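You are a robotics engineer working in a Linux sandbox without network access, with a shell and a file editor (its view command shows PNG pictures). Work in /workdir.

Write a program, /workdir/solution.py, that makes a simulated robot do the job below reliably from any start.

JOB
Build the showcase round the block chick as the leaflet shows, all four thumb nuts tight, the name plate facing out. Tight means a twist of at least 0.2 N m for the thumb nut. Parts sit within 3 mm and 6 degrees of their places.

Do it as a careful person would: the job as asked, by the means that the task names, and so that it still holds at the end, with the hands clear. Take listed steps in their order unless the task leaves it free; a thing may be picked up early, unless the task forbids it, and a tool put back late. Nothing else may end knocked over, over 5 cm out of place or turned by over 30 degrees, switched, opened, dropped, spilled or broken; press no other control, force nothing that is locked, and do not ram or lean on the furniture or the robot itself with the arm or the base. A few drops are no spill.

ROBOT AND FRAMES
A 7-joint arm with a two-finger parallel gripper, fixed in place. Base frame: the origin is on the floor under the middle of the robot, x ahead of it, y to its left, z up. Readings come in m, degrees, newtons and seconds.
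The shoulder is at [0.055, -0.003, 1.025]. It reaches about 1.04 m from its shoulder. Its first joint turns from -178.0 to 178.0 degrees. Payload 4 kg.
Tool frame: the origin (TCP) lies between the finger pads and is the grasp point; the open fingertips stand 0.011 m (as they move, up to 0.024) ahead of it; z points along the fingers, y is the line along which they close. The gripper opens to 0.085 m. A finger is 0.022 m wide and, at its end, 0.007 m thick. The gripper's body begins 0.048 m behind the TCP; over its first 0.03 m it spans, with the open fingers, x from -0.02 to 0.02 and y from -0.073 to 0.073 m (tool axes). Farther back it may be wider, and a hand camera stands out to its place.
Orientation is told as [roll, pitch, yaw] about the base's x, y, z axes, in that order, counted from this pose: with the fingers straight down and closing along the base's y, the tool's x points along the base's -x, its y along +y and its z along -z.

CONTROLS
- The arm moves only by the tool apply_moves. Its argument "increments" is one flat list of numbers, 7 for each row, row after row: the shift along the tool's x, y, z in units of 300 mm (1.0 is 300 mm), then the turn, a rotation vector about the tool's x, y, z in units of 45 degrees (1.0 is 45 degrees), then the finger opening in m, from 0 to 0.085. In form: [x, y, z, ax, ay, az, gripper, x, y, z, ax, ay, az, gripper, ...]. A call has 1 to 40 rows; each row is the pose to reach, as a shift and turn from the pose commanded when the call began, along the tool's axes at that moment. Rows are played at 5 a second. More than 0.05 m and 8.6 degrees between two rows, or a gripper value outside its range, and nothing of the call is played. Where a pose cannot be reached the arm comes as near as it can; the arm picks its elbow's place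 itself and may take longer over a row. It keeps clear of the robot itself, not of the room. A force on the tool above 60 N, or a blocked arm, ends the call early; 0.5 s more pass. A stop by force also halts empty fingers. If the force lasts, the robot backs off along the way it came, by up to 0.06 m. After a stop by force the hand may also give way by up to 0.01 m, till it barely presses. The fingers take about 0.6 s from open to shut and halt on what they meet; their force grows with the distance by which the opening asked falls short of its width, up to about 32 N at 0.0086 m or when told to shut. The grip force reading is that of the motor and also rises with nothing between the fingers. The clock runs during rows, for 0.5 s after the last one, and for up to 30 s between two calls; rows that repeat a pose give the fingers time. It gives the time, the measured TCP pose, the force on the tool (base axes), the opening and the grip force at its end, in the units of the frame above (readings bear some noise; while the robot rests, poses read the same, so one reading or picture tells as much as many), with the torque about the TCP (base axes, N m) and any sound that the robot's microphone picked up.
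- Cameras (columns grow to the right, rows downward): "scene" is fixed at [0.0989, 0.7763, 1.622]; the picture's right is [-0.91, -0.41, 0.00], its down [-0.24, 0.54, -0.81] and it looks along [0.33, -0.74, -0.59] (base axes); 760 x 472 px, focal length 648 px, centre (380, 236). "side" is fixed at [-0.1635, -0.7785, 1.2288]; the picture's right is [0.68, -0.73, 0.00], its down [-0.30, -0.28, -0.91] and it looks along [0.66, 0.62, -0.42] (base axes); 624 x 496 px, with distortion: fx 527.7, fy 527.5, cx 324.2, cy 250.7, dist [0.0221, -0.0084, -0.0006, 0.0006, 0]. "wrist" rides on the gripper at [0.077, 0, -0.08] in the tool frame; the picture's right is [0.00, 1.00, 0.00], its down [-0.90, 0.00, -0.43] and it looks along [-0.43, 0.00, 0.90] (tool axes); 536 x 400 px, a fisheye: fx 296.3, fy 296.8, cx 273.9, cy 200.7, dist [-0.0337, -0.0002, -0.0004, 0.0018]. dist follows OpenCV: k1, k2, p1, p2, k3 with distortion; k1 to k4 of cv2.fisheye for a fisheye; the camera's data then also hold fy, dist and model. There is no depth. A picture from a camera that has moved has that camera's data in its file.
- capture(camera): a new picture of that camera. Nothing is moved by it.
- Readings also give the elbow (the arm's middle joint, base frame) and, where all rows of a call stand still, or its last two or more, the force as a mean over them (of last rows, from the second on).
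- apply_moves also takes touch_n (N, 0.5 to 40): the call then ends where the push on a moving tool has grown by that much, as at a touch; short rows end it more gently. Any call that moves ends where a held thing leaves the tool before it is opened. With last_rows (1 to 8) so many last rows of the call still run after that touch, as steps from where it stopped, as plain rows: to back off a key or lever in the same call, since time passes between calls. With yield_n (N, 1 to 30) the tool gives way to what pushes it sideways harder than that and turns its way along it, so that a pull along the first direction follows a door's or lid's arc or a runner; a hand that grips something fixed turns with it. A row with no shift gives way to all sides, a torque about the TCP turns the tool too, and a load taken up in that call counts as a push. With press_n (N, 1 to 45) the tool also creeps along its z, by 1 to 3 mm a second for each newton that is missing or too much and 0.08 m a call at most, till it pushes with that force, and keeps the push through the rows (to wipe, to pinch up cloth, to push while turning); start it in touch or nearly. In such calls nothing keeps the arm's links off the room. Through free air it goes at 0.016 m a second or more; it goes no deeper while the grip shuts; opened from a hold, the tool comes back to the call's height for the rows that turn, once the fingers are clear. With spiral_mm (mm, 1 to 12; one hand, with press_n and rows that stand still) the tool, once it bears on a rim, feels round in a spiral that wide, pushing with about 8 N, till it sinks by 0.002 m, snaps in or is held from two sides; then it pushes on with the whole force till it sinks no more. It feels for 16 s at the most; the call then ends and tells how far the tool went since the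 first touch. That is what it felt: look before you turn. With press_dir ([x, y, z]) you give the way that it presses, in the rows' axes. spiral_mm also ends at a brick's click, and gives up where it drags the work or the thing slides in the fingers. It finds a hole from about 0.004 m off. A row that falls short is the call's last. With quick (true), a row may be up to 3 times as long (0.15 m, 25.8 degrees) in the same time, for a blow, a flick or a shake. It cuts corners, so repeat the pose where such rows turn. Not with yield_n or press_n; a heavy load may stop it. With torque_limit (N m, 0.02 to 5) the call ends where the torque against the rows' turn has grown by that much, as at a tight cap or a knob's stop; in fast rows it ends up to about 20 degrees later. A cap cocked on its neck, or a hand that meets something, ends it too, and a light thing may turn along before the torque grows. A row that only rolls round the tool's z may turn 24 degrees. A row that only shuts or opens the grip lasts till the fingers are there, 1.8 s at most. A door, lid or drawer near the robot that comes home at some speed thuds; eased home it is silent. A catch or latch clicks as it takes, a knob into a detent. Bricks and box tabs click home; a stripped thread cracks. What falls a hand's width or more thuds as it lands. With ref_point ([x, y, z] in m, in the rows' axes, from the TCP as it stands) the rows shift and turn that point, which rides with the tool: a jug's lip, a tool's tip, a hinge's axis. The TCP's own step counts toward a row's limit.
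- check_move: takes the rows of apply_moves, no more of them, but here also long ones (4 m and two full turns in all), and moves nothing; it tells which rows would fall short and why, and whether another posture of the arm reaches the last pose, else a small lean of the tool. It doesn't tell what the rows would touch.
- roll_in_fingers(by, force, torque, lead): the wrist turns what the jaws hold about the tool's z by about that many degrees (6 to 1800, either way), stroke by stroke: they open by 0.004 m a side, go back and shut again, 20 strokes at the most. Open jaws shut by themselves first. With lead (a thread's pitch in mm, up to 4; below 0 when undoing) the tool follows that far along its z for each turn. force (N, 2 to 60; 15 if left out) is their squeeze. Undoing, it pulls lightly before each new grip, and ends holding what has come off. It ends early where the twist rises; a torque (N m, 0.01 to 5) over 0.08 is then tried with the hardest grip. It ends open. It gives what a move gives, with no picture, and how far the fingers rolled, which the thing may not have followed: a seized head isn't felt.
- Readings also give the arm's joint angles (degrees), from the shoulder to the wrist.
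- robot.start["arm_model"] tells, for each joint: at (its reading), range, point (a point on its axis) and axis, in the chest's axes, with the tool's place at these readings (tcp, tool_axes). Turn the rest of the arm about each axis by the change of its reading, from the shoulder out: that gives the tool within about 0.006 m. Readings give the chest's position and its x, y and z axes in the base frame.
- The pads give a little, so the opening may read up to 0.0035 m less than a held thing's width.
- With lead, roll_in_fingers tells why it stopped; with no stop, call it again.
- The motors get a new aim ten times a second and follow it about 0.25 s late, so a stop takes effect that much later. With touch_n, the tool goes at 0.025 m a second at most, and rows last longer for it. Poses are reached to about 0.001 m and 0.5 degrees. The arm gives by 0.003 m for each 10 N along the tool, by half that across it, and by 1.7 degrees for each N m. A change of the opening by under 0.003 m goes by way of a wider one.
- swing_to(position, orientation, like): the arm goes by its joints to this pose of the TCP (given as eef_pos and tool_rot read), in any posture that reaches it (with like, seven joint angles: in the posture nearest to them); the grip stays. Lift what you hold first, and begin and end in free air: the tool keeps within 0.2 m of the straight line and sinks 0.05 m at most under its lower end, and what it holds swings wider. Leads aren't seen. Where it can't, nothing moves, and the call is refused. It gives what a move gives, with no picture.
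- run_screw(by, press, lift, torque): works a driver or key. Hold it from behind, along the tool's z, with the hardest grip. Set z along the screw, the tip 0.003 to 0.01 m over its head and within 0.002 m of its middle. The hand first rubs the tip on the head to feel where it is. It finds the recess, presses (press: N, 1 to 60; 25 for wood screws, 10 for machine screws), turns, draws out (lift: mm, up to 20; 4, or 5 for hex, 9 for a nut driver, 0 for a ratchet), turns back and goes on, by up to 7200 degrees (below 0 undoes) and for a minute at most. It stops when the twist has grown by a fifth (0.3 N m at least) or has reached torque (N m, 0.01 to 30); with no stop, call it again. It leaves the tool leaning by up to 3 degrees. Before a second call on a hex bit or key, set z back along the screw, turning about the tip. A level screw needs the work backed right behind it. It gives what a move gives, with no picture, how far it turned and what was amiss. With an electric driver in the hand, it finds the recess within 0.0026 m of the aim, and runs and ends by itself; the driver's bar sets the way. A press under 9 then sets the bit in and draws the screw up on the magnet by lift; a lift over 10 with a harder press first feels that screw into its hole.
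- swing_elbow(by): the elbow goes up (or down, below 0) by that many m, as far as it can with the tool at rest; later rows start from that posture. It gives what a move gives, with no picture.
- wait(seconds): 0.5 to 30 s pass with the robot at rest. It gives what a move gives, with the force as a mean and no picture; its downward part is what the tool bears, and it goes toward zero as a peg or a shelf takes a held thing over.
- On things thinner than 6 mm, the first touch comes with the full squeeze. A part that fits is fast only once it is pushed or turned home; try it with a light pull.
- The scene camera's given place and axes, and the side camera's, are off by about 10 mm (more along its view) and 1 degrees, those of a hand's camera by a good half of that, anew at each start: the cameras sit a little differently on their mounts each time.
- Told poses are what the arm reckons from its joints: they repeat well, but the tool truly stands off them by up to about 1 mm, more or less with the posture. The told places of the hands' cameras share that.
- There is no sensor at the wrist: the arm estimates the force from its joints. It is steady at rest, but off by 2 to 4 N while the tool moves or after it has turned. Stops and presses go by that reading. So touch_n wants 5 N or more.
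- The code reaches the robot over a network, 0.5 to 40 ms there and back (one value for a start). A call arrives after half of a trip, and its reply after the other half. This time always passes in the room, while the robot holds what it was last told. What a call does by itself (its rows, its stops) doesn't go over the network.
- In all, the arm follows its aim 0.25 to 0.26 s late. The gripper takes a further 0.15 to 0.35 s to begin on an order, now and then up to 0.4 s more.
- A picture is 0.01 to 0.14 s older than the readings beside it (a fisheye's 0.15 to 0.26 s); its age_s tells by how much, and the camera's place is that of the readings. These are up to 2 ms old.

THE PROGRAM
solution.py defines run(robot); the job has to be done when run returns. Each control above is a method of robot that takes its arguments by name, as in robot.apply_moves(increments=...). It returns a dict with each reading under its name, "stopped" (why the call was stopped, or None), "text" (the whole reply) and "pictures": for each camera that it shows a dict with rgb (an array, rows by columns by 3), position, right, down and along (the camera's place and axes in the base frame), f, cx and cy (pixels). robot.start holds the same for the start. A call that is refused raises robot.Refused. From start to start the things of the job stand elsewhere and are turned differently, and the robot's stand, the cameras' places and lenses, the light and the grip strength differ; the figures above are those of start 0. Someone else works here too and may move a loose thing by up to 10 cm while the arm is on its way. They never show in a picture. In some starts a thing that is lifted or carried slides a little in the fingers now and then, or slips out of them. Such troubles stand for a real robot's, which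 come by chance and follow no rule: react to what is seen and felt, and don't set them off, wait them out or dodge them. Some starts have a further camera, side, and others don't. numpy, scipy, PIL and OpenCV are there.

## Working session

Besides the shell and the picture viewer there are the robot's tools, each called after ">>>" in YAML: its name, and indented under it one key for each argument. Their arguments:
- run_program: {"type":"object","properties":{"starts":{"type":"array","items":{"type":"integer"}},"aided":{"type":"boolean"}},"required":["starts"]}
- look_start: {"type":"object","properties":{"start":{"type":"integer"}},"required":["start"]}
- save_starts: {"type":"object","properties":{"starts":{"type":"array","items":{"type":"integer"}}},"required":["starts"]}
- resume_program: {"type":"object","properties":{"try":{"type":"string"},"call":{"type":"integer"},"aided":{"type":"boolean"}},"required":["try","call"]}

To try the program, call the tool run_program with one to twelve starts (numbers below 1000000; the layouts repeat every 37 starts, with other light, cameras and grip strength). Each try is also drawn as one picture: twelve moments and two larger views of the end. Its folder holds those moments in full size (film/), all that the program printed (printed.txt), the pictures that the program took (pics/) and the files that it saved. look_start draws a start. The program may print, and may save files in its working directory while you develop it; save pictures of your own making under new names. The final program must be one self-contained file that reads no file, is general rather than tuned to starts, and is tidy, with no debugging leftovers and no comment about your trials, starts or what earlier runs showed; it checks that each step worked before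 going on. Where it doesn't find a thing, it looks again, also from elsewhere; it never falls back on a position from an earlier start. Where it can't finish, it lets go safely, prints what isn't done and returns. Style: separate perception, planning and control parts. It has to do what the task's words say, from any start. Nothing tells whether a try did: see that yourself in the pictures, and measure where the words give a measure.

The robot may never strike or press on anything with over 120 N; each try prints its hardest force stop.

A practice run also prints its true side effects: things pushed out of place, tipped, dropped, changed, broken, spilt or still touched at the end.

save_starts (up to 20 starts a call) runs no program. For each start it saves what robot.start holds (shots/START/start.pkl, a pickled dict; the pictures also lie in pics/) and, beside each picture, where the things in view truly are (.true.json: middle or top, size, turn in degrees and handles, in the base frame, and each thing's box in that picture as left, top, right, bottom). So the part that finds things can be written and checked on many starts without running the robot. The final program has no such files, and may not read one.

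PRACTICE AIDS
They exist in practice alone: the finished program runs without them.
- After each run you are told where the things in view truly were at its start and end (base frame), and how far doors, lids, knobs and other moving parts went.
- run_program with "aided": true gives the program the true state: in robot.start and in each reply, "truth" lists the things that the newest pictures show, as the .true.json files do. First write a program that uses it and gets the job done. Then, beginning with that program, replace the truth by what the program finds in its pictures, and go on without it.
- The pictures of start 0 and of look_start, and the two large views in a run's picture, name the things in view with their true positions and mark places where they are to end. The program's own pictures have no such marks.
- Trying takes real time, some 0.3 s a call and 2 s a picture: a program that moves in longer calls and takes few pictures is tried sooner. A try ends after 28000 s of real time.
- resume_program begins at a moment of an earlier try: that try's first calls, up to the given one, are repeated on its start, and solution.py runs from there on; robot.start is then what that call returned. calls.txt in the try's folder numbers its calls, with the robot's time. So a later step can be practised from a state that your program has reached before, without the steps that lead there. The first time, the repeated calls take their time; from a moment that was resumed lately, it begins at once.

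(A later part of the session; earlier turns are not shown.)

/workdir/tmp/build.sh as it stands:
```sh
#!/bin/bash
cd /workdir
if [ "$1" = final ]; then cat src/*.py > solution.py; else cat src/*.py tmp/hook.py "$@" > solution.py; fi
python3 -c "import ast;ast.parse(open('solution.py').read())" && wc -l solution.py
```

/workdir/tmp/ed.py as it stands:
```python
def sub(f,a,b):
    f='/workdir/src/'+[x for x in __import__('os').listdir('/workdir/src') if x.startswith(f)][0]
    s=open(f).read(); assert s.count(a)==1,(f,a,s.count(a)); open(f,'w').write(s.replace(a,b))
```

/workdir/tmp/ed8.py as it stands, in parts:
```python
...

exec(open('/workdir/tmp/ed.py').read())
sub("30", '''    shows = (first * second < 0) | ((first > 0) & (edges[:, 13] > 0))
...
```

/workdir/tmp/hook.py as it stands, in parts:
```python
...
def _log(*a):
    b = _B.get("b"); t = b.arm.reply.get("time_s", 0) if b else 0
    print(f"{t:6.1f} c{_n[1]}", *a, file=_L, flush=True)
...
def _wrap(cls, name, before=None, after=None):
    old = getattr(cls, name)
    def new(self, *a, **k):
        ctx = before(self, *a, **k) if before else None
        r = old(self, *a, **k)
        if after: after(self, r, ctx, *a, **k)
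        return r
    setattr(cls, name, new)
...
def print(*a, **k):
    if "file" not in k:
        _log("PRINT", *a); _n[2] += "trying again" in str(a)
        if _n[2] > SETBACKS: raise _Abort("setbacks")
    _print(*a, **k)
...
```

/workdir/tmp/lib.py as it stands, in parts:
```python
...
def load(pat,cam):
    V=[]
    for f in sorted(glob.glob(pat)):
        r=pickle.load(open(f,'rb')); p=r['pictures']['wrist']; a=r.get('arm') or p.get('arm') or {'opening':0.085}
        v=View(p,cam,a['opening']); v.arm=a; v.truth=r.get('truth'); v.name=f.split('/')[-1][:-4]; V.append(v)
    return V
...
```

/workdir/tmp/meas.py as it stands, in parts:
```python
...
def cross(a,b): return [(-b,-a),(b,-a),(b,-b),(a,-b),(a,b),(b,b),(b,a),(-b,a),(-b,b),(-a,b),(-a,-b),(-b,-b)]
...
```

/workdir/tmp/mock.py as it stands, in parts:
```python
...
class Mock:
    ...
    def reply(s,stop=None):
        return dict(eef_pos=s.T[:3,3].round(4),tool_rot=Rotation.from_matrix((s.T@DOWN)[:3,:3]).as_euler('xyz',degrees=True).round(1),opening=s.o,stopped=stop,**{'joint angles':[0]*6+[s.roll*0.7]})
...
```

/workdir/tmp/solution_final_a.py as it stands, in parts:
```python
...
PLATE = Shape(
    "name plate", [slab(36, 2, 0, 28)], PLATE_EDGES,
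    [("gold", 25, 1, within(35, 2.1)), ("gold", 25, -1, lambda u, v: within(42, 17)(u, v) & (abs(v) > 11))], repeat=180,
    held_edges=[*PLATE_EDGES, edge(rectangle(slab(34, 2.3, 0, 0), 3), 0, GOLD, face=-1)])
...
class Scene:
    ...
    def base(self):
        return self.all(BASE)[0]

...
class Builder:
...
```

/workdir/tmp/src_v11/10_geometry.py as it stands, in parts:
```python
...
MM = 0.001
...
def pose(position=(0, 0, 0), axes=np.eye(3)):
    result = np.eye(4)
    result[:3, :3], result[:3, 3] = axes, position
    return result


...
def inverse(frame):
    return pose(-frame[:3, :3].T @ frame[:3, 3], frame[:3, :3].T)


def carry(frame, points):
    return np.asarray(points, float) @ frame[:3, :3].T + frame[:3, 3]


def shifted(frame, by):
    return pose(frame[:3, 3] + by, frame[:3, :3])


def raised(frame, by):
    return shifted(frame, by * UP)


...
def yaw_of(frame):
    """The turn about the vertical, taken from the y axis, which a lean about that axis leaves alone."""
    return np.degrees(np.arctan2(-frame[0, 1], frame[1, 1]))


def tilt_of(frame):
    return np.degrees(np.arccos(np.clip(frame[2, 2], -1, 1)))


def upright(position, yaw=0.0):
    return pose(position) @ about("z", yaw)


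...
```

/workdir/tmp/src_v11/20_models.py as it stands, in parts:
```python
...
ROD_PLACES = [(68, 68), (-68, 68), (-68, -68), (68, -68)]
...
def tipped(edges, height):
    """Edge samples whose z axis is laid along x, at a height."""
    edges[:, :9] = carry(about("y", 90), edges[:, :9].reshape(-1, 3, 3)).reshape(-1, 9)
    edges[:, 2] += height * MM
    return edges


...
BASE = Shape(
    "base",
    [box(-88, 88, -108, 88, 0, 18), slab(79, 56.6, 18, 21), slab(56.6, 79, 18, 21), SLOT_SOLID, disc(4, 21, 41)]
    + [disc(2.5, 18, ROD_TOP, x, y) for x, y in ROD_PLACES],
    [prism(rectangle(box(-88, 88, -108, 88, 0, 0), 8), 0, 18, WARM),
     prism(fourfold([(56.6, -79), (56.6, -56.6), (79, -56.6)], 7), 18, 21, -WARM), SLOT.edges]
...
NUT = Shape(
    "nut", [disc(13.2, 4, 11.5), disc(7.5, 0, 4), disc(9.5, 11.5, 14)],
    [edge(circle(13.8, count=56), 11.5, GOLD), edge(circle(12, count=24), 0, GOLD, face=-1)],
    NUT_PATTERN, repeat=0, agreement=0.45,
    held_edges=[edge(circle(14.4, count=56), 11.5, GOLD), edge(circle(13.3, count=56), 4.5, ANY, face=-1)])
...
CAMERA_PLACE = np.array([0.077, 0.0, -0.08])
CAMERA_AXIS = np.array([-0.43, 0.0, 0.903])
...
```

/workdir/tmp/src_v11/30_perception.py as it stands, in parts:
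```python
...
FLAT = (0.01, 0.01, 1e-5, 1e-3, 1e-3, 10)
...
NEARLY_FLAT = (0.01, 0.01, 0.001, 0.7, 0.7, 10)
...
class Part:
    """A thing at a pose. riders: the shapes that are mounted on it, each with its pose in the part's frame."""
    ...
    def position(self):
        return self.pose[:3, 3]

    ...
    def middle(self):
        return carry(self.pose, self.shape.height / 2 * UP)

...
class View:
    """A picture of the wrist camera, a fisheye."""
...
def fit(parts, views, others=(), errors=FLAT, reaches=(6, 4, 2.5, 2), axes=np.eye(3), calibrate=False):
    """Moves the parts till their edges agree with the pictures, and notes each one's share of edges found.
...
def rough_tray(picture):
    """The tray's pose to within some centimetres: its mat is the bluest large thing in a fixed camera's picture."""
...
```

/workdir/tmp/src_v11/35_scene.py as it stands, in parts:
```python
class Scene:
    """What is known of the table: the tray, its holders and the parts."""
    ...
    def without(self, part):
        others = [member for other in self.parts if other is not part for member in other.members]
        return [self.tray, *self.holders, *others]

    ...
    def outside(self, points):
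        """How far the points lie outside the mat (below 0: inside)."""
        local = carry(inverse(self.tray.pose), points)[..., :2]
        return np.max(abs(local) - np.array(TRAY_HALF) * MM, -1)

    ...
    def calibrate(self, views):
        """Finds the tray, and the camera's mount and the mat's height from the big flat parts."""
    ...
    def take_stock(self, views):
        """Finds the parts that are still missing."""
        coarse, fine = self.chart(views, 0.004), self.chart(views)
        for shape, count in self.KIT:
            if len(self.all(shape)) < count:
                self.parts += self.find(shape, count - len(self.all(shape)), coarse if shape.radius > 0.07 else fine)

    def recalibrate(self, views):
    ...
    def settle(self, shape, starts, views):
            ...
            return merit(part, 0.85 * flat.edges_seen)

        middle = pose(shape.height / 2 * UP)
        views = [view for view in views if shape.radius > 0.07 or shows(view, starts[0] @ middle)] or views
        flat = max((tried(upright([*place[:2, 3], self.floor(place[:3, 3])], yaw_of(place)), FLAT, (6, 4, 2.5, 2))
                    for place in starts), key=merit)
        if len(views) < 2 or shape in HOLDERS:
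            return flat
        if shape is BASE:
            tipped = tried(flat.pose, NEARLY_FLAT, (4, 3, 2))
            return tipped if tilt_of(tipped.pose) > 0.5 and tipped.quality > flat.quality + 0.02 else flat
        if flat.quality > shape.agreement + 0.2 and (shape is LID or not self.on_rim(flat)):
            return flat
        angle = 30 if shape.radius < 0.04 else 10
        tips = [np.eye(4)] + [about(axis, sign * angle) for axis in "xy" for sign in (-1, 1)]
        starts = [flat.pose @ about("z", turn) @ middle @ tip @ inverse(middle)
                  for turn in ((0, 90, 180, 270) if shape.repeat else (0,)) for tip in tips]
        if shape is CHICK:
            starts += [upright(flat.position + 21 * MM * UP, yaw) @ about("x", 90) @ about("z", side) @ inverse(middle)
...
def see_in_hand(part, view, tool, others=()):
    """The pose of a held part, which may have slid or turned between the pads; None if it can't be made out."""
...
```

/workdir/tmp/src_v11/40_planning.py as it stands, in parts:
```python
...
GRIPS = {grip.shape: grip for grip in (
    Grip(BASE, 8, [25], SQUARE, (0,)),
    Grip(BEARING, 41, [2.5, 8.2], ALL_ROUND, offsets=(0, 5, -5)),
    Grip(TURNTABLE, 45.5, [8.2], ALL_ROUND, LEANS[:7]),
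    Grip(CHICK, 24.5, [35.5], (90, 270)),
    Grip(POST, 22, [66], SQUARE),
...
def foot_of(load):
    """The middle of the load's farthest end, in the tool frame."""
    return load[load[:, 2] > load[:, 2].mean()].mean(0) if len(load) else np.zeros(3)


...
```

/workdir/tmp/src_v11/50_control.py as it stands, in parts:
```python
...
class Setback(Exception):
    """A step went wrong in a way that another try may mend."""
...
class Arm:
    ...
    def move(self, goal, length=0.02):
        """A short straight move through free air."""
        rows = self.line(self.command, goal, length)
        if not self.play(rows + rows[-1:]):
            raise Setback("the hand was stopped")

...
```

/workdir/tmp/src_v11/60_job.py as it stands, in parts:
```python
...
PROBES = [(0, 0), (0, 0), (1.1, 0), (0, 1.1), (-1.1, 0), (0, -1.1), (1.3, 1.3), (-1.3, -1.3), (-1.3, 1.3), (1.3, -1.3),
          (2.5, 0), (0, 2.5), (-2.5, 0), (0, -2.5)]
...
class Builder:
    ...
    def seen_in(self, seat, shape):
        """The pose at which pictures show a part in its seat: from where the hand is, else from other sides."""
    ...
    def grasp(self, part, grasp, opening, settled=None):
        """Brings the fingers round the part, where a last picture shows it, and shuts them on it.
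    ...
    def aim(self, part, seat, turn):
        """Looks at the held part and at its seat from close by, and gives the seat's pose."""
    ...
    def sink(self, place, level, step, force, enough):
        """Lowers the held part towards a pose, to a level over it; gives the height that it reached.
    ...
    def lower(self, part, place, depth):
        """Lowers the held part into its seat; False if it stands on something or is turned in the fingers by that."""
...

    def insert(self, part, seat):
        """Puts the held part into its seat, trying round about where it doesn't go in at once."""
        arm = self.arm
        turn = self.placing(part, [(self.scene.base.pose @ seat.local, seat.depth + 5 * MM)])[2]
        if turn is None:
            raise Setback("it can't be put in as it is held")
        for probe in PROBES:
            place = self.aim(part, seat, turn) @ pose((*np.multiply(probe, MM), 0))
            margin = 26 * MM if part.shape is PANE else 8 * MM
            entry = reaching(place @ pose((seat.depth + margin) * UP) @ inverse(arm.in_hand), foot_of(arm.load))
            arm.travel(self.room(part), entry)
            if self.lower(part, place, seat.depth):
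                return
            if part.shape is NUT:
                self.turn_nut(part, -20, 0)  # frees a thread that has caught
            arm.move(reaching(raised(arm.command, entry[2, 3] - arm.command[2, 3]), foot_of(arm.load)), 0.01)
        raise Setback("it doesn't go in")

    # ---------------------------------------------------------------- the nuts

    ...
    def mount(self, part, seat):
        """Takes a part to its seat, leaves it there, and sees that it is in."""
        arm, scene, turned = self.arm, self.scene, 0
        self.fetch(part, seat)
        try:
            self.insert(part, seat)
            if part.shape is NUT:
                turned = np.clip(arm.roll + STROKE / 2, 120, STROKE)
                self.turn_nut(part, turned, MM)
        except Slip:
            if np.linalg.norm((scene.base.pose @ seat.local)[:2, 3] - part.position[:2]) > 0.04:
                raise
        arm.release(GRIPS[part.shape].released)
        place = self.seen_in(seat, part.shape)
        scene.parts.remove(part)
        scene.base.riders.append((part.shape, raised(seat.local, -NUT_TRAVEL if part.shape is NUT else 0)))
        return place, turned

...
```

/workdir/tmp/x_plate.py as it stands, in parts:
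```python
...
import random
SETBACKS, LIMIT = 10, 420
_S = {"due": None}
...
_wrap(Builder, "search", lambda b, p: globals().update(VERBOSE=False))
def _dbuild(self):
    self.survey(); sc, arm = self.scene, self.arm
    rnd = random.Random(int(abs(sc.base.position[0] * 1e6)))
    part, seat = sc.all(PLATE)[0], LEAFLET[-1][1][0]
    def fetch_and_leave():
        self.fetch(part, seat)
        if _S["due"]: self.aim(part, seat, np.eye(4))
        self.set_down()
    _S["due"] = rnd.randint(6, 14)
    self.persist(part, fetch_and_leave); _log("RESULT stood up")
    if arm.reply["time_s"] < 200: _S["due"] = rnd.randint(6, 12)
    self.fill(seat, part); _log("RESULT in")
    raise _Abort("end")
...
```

```bash
cd /workdir && python3 - <<'E'
import glob,re
for d in sorted(glob.glob('runs/030_start*')):
    L=open(d+'/log.txt').read().split('\n'); out=[]
    for i,l in enumerate(L):
        if 'lower' in l and ' nut' in l:
            j=max(k for k in range(i) if 'sink to' in L[k]); out.append(L[j].split(':')[-1].strip()+('' if 'True' in l else 'X'))
        if 'PRINT nut' in l: out.append('['+l.split('nut: ')[1][:14]+']')
    lid=[L[max(k for k in range(i) if 'sink to' in L[k])].split(':')[-1].strip() for i,l in enumerate(L) if 'lower True lid' in l]
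    print(d[-3:],'lid',lid,' '.join(out))
E
grep -h "hand nut" runs/030_start20[0-4]/log.txt | cut -c1-120 | head -24
for s in 212 214; do ls runs/032_start$s/pics/*wrist.png | sed 's/.*\///; s/_wrist.png//' | awk '$1>200' | tr '\n' ' '; echo; done
```

```text
200 lid ['0.8'] 0.2 -0.3 0.1 -0.3
201 lid ['0.0'] -0.3 -0.2 2.0X 0.4 -0.0
202 lid ['0.5'] -0.2 -0.2 0.2 -0.5
203 lid ['0.5'] 0.1 [the fingers di] 0.3 0.0 -0.2
204 lid ['0.3'] -0.4 1.6X -0.8 2.1X -0.0 -0.1
205 lid ['0.8'] 0.1 0.6 [the fingers di] 0.7 [it doesn't lie] -0.6
206 lid ['0.2'] -0.4 -0.0 0.0 -0.2
207 lid ['-0.2'] [it slipped out] -0.3 -0.4 -0.1 -0.2
208 lid ['0.0'] -0.3 1.7X -0.2 0.2 1.6X -0.6
209 lid ['0.6'] 0.3 0.3 0.0 0.4
210 lid [] 
211 lid ['0.6'] 0.4 0.6 -0.1 0.1
  61.9 c27   v12 hand nut q0.82/34 n1 tool d[1.2 0.2 0.3] r[ 0.1 -0.1  0. ] 
 446.9 c261   v81 hand nut q0.97/32 n1 tool d[-0.8 -0.3  0.1] r[ 0.1 -0.1  0. ] 
 466.8 c271   v83 hand nut q0.97/34 n1 tool d[ 0.7  0.  -0.2] r[-0.1  0.   0. ] 
 616.6 c317   v86 hand nut q0.88/34 n1 tool d[ 0.3 -0.1  0.3] r[ 0.1 -0.   0. ] 
 763.8 c363   v89 hand nut q0.94/34 n1 tool d[0.9 0.1 0.2] r[0.1 0.  0. ] 
 906.1 c411   v92 hand nut q0.85/34 n1 tool d[ 1.3 -0.1  0.4] r[ 0.1  0.1 -0. ] 
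 373.0 c220   v70 hand nut q0.97/35 n1 tool d[ 0.  -0.2 -0. ] r[-0.1 -0.  -0. ] 
 393.6 c230   v72 hand nut q0.91/33 n1 tool d[1.3 0.  0.3] r[ 0.1 -0.1  0. ] 
 537.7 c276   v75 hand nut q0.92/36 n1 tool d[ 0.4 -0.3  0.2] r[ 0. -0.  0.] 
 558.6 c286   v77 hand nut q0.88/33 n1 tool d[-0.2  0.4  0.1] r[0.1 0.1 0. ] 
 702.8 c332   v80 hand nut q1.00/32 n1 tool d[-0.1 -0.4 -0.1] r[-0.1 -0.1 -0. ] 
 722.0 c342   v82 hand nut q0.85/33 n1 tool d[0.8 0.3 0. ] r[ 0.  0. -0.] 
 730.9 c349   v83 hand nut q0.97/32 n1 tool d[-0.2  0.4 -0.1] r[-0.  0.  0.] 
 872.2 c395   v86 hand nut q0.94/33 n1 tool d[0.8 0.3 0.2] r[0.1 0.1 0. ] 
  60.1 c27   v12 hand nut q0.79/34 n1 tool d[-0.5 -0.5 -0.3] r[-0.2  0.   0. ] 
 410.2 c239   v74 hand nut q0.97/34 n1 tool d[-1.2  0.3 -0.2] r[-0.1  0.1 -0. ] 
 546.0 c285   v77 hand nut best q0.36 n1 NONE
 564.2 c295   v79 hand nut q0.97/33 n1 tool d[ 0.7  0.3 -0.1] r[ 0.1 -0.1  0. ] 
 702.6 c341   v82 hand nut q0.91/34 n1 tool d[-0.6  0.2 -0. ] r[-0.  0. -0.] 
 834.4 c387   v85 hand nut q0.94/34 n1 tool d[-0.8  0.  -0.4] r[-0.2 -0.1  0. ] 
  57.4 c27   v12 hand nut q0.94/36 n1 tool d[ 0.4 -0.1 -0.2] r[ 0.  -0.1  0. ] 
 392.7 c228   v75 hand nut q0.73/33 n1 tool d[-0.6  0.5 -0.4] r[-0.2  0.1 -0. ] 
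 413.1 c238   v77 hand nut q0.94/34 n1 tool d[ 1.  -0.2 -0.4] r[-0.2 -0.   0. ] 
 598.4 c306   v87 hand nut q0.67/36 n1 tool d[ 0.4  0.1 -0.2] r[ 0.2 -0.   0. ] 
206 211 215 217 220 222 228 231 233 236 238 244 247 249 252 255 260 263 265 269 271 276 279 282 285 287 293 295 297 300 305 308 311 313 319 324 331 338 376 381 388 425 430 438 445 448 453 455 457 459 466 474 477 482 484 486 488 495 502 540 545 553 592 594 599 604 
204 208 210 213 215 221 224 226 230 232 237 241 243 246 248 254 257 259 262 264 270 273 276 280 285 290 297 305 343 348 353 359 366 403 408 414 419 421 426 428 430 432 438 445 481 487 495 532 534 539 544 
```

```bash
cd /workdir && cat > tmp/n2.py <<'EOF'
exec(open('tmp/lib.py').read())
from PIL import Image
def go(d):
    d=d+'/pics/'
    def pic(n,cam='wrist'):
        p=json.load(open(f'{d}{n:03d}_{cam}.json')); p['rgb']=np.array(Image.open(f'{d}{n:03d}_{cam}.png').convert('RGB')); return p
    N=sorted(int(f.split('/')[-1][:3]) for f in glob.glob(d+'*wrist.png'))
    sc=Scene(rough_tray(pic(0,'scene')))
    V=[View(pic(n),sc.camera,0.085) for n in N[1:11]]
    sc.calibrate(V); sc.take_stock(V); sc.recalibrate(V)
    b=sc.base; f=Part(BASE,upright([*b.position[:2],sc.tray.position[2]],yaw_of(b.pose))); fit([f],V,sc.without(b),FLAT,(4,3,2))
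    t=Part(BASE,f.pose); fit([t],V,sc.without(b),NEARLY_FLAT,(4,3,2))
    s=int(d.split('start')[1].split('/')[0])
    print(s,s%37,'mat %.1f'%(sc.tray.position[2]*1000),'chosen tilt %.2f'%tilt_of(b.pose),'flat q%.2f'%f.quality,'tipped q%.2f tilt %.2f dz %.1f'%(t.quality,tilt_of(t.pose),(t.position[2]-f.position[2])*1000),'rods',np.array([carry(t.pose,np.array([x,y,134])*MM)[2] for x,y in ROD_PLACES])*1000,'out %.1f'%(sc.outside(carry(b.pose,BASE.corners[:8:2])).max()*1000),flush=True)
for d in sys.argv[1:]: go(d)
EOF
export OMP_NUM_THREADS=1; (python3 tmp/n2.py runs/032_start21[2-7] $(ls -d runs/*_start14 | tail -1) > tmp/o1.txt 2>&1 &  python3 tmp/n2.py runs/032_start21[89] runs/032_start22* $(ls -d runs/*_start{51,88,125,162,199} 2>/dev/null | tail -1) > tmp/o2.txt 2>&1; wait); cat tmp/o1.txt tmp/o2.txt
```

```text
212 27 mat 749.7 chosen tilt 0.00 flat q0.94 tipped q0.94 tilt 0.09 dz 0.5 rods [884.36 884.2  884.04 884.2 ] out -27.9
213 28 mat 750.6 chosen tilt 0.00 flat q0.92 tipped q0.92 tilt 0.04 dz 0.2 rods [884.9  884.8  884.77 884.86] out -27.9
214 29 mat 748.2 chosen tilt 0.00 flat q0.93 tipped q0.93 tilt 0.12 dz 0.5 rods [882.77 882.92 882.69 882.54] out -27.6
215 30 mat 749.3 chosen tilt 0.00 flat q0.93 tipped q0.94 tilt 0.13 dz 0.6 rods [883.8  884.1  884.12 883.82] out -27.8
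216 31 mat 751.3 chosen tilt 0.00 flat q0.93 tipped q0.94 tilt 0.08 dz 0.5 rods [885.86 885.68 885.68 885.86] out -27.6
217 32 mat 750.4 chosen tilt 0.00 flat q0.89 tipped q0.92 tilt 0.48 dz 1.2 rods [885.91 884.83 885.19 886.27] out 1.1
14 14 mat 748.5 chosen tilt 0.00 flat q0.84 tipped q0.87 tilt 0.57 dz 1.1 rods [882.99 884.32 884.2  882.86] out 0.5
218 33 mat 749.6 chosen tilt 0.00 flat q0.85 tipped q0.85 tilt 0.20 dz 0.1 rods [883.47 883.96 883.94 883.45] out -10.8
219 34 mat 749.9 chosen tilt 0.00 flat q0.90 tipped q0.91 tilt 0.18 dz 0.2 rods [884.07 883.77 884.07 884.37] out -27.5
220 35 mat 750.0 chosen tilt 0.00 flat q0.89 tipped q0.89 tilt 0.02 dz 0.4 rods [884.42 884.38 884.34 884.38] out -18.5
221 36 mat 749.4 chosen tilt 0.00 flat q0.93 tipped q0.93 tilt 0.08 dz 0.2 rods [883.68 883.5  883.51 883.69] out -27.9
222 0 mat 748.4 chosen tilt 0.00 flat q0.92 tipped q0.92 tilt 0.05 dz -0.2 rods [882.11 882.23 882.17 882.06] out -47.0
223 1 mat 749.9 chosen tilt 0.00 flat q0.93 tipped q0.95 tilt 0.06 dz 0.8 rods [884.7  884.59 884.68 884.8 ] out -27.6
51 14 mat 748.6 chosen tilt 0.61 flat q0.83 tipped q0.89 tilt 0.72 dz 1.6 rods [883.65 885.29 884.83 883.18] out -0.3
```

```bash
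cd /workdir && cat > tmp/n3.py <<'EOF'
exec(open('tmp/lib.py').read())
from PIL import Image
axes = np.array([[0, 1, 0], np.cross(CAMERA_AXIS, [0, 1, 0]), CAMERA_AXIS]).T
def go(s,seqs):
    d=f'runs/032_start{s}/pics/'
    def pic(n,cam='wrist'):
        p=json.load(open(f'{d}{n:03d}_{cam}.json')); p['rgb']=np.array(Image.open(f'{d}{n:03d}_{cam}.png').convert('RGB')); return p
    N=sorted(int(f.split('/')[-1][:3]) for f in glob.glob(d+'*wrist.png'))
    sc=Scene(rough_tray(pic(0,'scene'))); V=[View(pic(n),sc.camera,0.085) for n in N[1:11]]
    sc.calibrate(V); sc.take_stock(V); sc.recalibrate(V)
    taken=inverse(GRIPS[NUT].grasp(0,3*MM,0,0))
    for seq in seqs:
        for anchored in (0,1):
            h=taken; out=[]
            for n in seq:
                v=View(pic(n),sc.camera,0.025); tool=v.told@inverse(pose(CAMERA_PLACE,axes))
                r=see_in_hand(Part(NUT,tool@(taken if anchored else h),held=True),v,tool)
                if r is not None: h=inverse(tool)@r
                out.append('None' if r is None else '(%.1f %.1f %.1f)'%tuple((h[:3,3]-taken[:3,3])*1000))
            print(s,'anchored' if anchored else 'running ',*out,flush=True)
if sys.argv[1]=='a': go(217,[(482,490,497,504,511,519),(537,544,551),(340,347,354,362)])
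else: go(212,[(324,331,338),(430,438,445),(466,474)]); go(214,[(408,414,419),(290,297,305)])
EOF
export OMP_NUM_THREADS=1; (python3 tmp/n3.py a > tmp/o1.txt 2>&1 &  python3 tmp/n3.py b > tmp/o2.txt 2>&1; wait); cat tmp/o1.txt tmp/o2.txt; python3 - <<'E'
import cv2,numpy as np
R=[]
for s,seq in ((217,(482,490,497,504,511,519,537,544,551)),(212,(324,331,338,430,438,445,466,474,495))):
    R.append(np.hstack([cv2.putText(cv2.resize(cv2.imread(f'/workdir/runs/032_start{s}/pics/{n:03d}_wrist.png')[210:320,225:335],None,fx=2,fy=2,interpolation=cv2.INTER_CUBIC),str(n),(4,20),0,0.6,(255,0,255),2) for n in seq]))
cv2.imwrite('/workdir/tmp/m.png',np.vstack(R))
E
```

```text
217 running  (0.5 -0.1 -0.3) (2.3 -0.2 -0.4) (2.3 -0.2 -0.5) (2.5 -0.2 -0.4) (2.1 -0.2 -0.6) (2.2 -0.1 -0.7)
217 anchored (0.5 -0.1 -0.3) (2.2 -0.1 -0.2) (2.2 -0.1 -0.2) (2.3 -0.1 -0.1) (2.0 -0.1 -0.3) (2.0 -0.1 -0.3)
217 running  (-0.3 -0.1 -0.2) (0.8 -0.1 -0.5) (2.2 -0.2 -0.7)
217 anchored (-0.3 -0.1 -0.2) (0.7 -0.1 -0.4) (2.0 -0.1 -0.4)
217 running  (1.0 -0.1 0.1) (1.4 -0.1 -0.2) (1.5 -0.1 -0.3) (2.4 -0.2 -0.6)
217 anchored (1.0 -0.1 0.1) (1.5 -0.1 -0.2) (1.5 -0.1 -0.2) (2.3 -0.1 -0.4)
212 running  None (0.0 0.3 -0.4) None
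212 anchored None (0.0 0.3 -0.4) None
212 running  (1.9 0.2 0.4) (2.7 0.4 0.6) (3.1 0.5 1.1)
212 anchored (1.9 0.2 0.4) None None
212 running  (1.8 0.2 0.6) (3.5 0.3 1.1)
212 anchored (1.8 0.2 0.6) None
214 running  None None (-2.5 -0.0 -0.1)
214 anchored None None (-2.5 -0.0 -0.1)
214 running  None (1.0 0.1 -0.4) None
214 anchored None (1.0 0.1 -0.4) None
```

View /workdir/tmp/m.png

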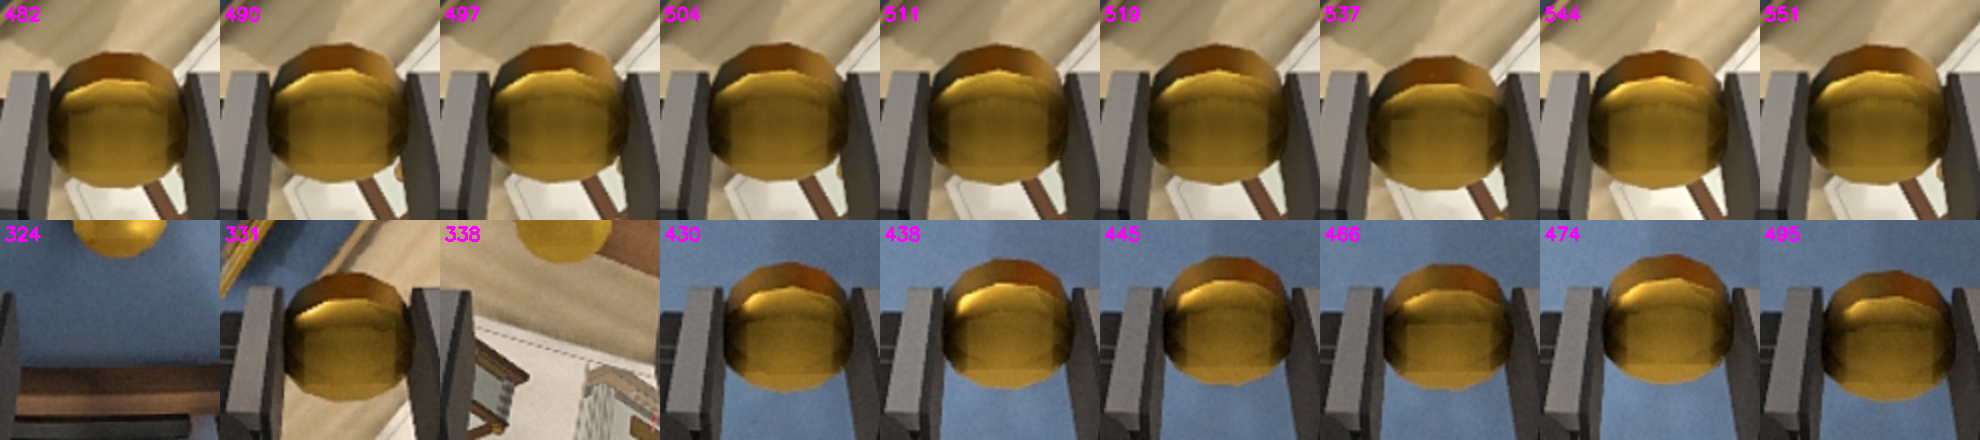

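```bash
cd /workdir && cat > tmp/ed9.py <<'EOF'
exec(open('/workdir/tmp/ed.py').read())
sub("35", '''            return tipped if tilt_of(tipped.pose) > 0.5 and tipped.quality > flat.quality + 0.02 else flat''',
'''            return tipped if tilt_of(tipped.pose) > 0.33 and tipped.quality > flat.quality else flat''')
sub("35", '''        if shape is BASE:
''', '''        if shape is BASE:  # a corner of it may rest on the tray's rim
''')
sub("60", '''    def insert(self, part, seat):
        """Puts the held part into its seat, trying round about where it doesn't go in at once."""
        arm = self.arm
''', '''    def gauge(self, place, depth):
        """How much higher than expected a rod's tip is, as felt with the held nut off its middle."""
        arm, start = self.arm, self.arm.command
        excess = self.sink(shifted(place, 3.5 * MM * arm.tool[:3, 1]), -2 * MM, 2 * MM, 6, -np.inf) - depth
        arm.move(start, 0.01)
        return excess if 0.5 * MM < excess < 4 * MM else 0

    def insert(self, part, seat):
        """Puts the held part into its seat, trying round about where it doesn't go in at once.

        Gives how much higher than expected the seat was felt to be.
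        """
        arm, excess = self.arm, 0
''')
sub("60", '''        for probe in PROBES:
            place = self.aim(part, seat, turn) @ pose((*np.multiply(probe, MM), 0))
''', '''        for misses, probe in enumerate(PROBES):
            place = self.aim(part, seat, turn) @ pose((*np.multiply(probe, MM), excess))
''')
sub("60", '''            if self.lower(part, place, seat.depth):
                return
''', '''            if self.lower(part, place, seat.depth):
                return excess
''')
sub("60", '''foot_of(arm.load)), 0.01)
        raise Setback("it doesn't go in")''', '''foot_of(arm.load)), 0.01)
            if part.shape is NUT and not misses:
                excess = self.gauge(place, seat.depth)
        raise Setback("it doesn't go in")''')
sub("60", '''        arm, scene, turned = self.arm, self.scene, 0
''', '''        arm, scene, turned, excess = self.arm, self.scene, 0, 0
''')
sub("60", '''            self.insert(part, seat)
''', '''            excess = self.insert(part, seat)
''')
sub("60", '''        place = self.seen_in(seat, part.shape)
''', '''        place = raised(self.seen_in(seat, part.shape), excess)
''')
EOF
python3 tmp/ed9.py; python3 - <<'E'
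import json,glob
for s in (217,14,51): print(s,json.load(open(sorted(glob.glob(f'/workdir/runs/*_start{s}/pics/000_scene.json'))[-1]))['position'])
E
grep -n "def lower" -A18 src/60_job.py | head -5; ls runs | grep -E "start(69|88|32)$"
```

```text
217 [-0.136, 0.5073, 1.5473]
14 [0.7446, -0.3309, 1.4407]
51 [0.7854, -0.2646, 1.4942]
313:    def lower(self, part, place, depth):
314-        """Lowers the held part into its seat; False if it stands on something or is turned in the fingers by that."""
315-        arm, home = self.arm, 30 * MM if part.shape in (POST, PANE) else min(8 * MM, 0.55 * depth)
316-
317-        def turned():
```

```bash
cd /workdir && python3 - <<'E'
s=open('tmp/x_plate.py').read()
head=s[:s.index('def _dbuild')].replace('SETBACKS, LIMIT = 10, 420','SETBACKS, LIMIT = 14, 1500')
tail='''
_wrap(Builder, "gauge", after=lambda b, r, c, *a: _log("   GAUGE", round(r * 1000, 2)))
_fill, _screw, _settle = Builder.fill, Builder.screw, Scene.settle
def _tilted(b):
    T = b.robot.start["truth"]; T = T["things"] if isinstance(T, dict) else T
    return any("base" in t["name"] and t["tilt"] for t in T)
def _xsettle(self, shape, starts, views):
    r = _settle(self, shape, starts, views); x = _B["b"].robot.start["pictures"]["scene"]["position"][0]
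    if shape is BASE and tilt_of(r.pose) > 0.1 and min(abs(x - k) for k in (-0.136, 0.7446)) > 0.0003:
        _log("TILT IGNORED", tilt_of(r.pose)); r.pose = upright([*r.position[:2], self.tray.position[2]], yaw_of(r.pose))
    return r
Scene.settle = _xsettle
def _xscrew(self, place, turned):
    return _screw(self, place, turned) if _tilted(self) else True
Builder.screw = _xscrew
def _xfill(self, seat, part):
    global LIMIT
    if part.shape is PLATE and not _tilted(self):
        _S["due"] = random.Random(int(abs(self.scene.base.position[0] * 1e6))).randint(8, 16)
        LIMIT = self.arm.reply["time_s"] + 300
    return _fill(self, seat, part)
Builder.fill = _xfill
'''
open('tmp/x_end.py','w').write(head+tail)
E
cp -r src tmp/src_v12; tmp/build.sh tmp/x_end.py && python3 -c "exec(open('/workdir/solution.py').read().replace('open(\"log.txt\"','open(\"/tmp/log.txt\"'))"
```

```text
2501 solution.py
```

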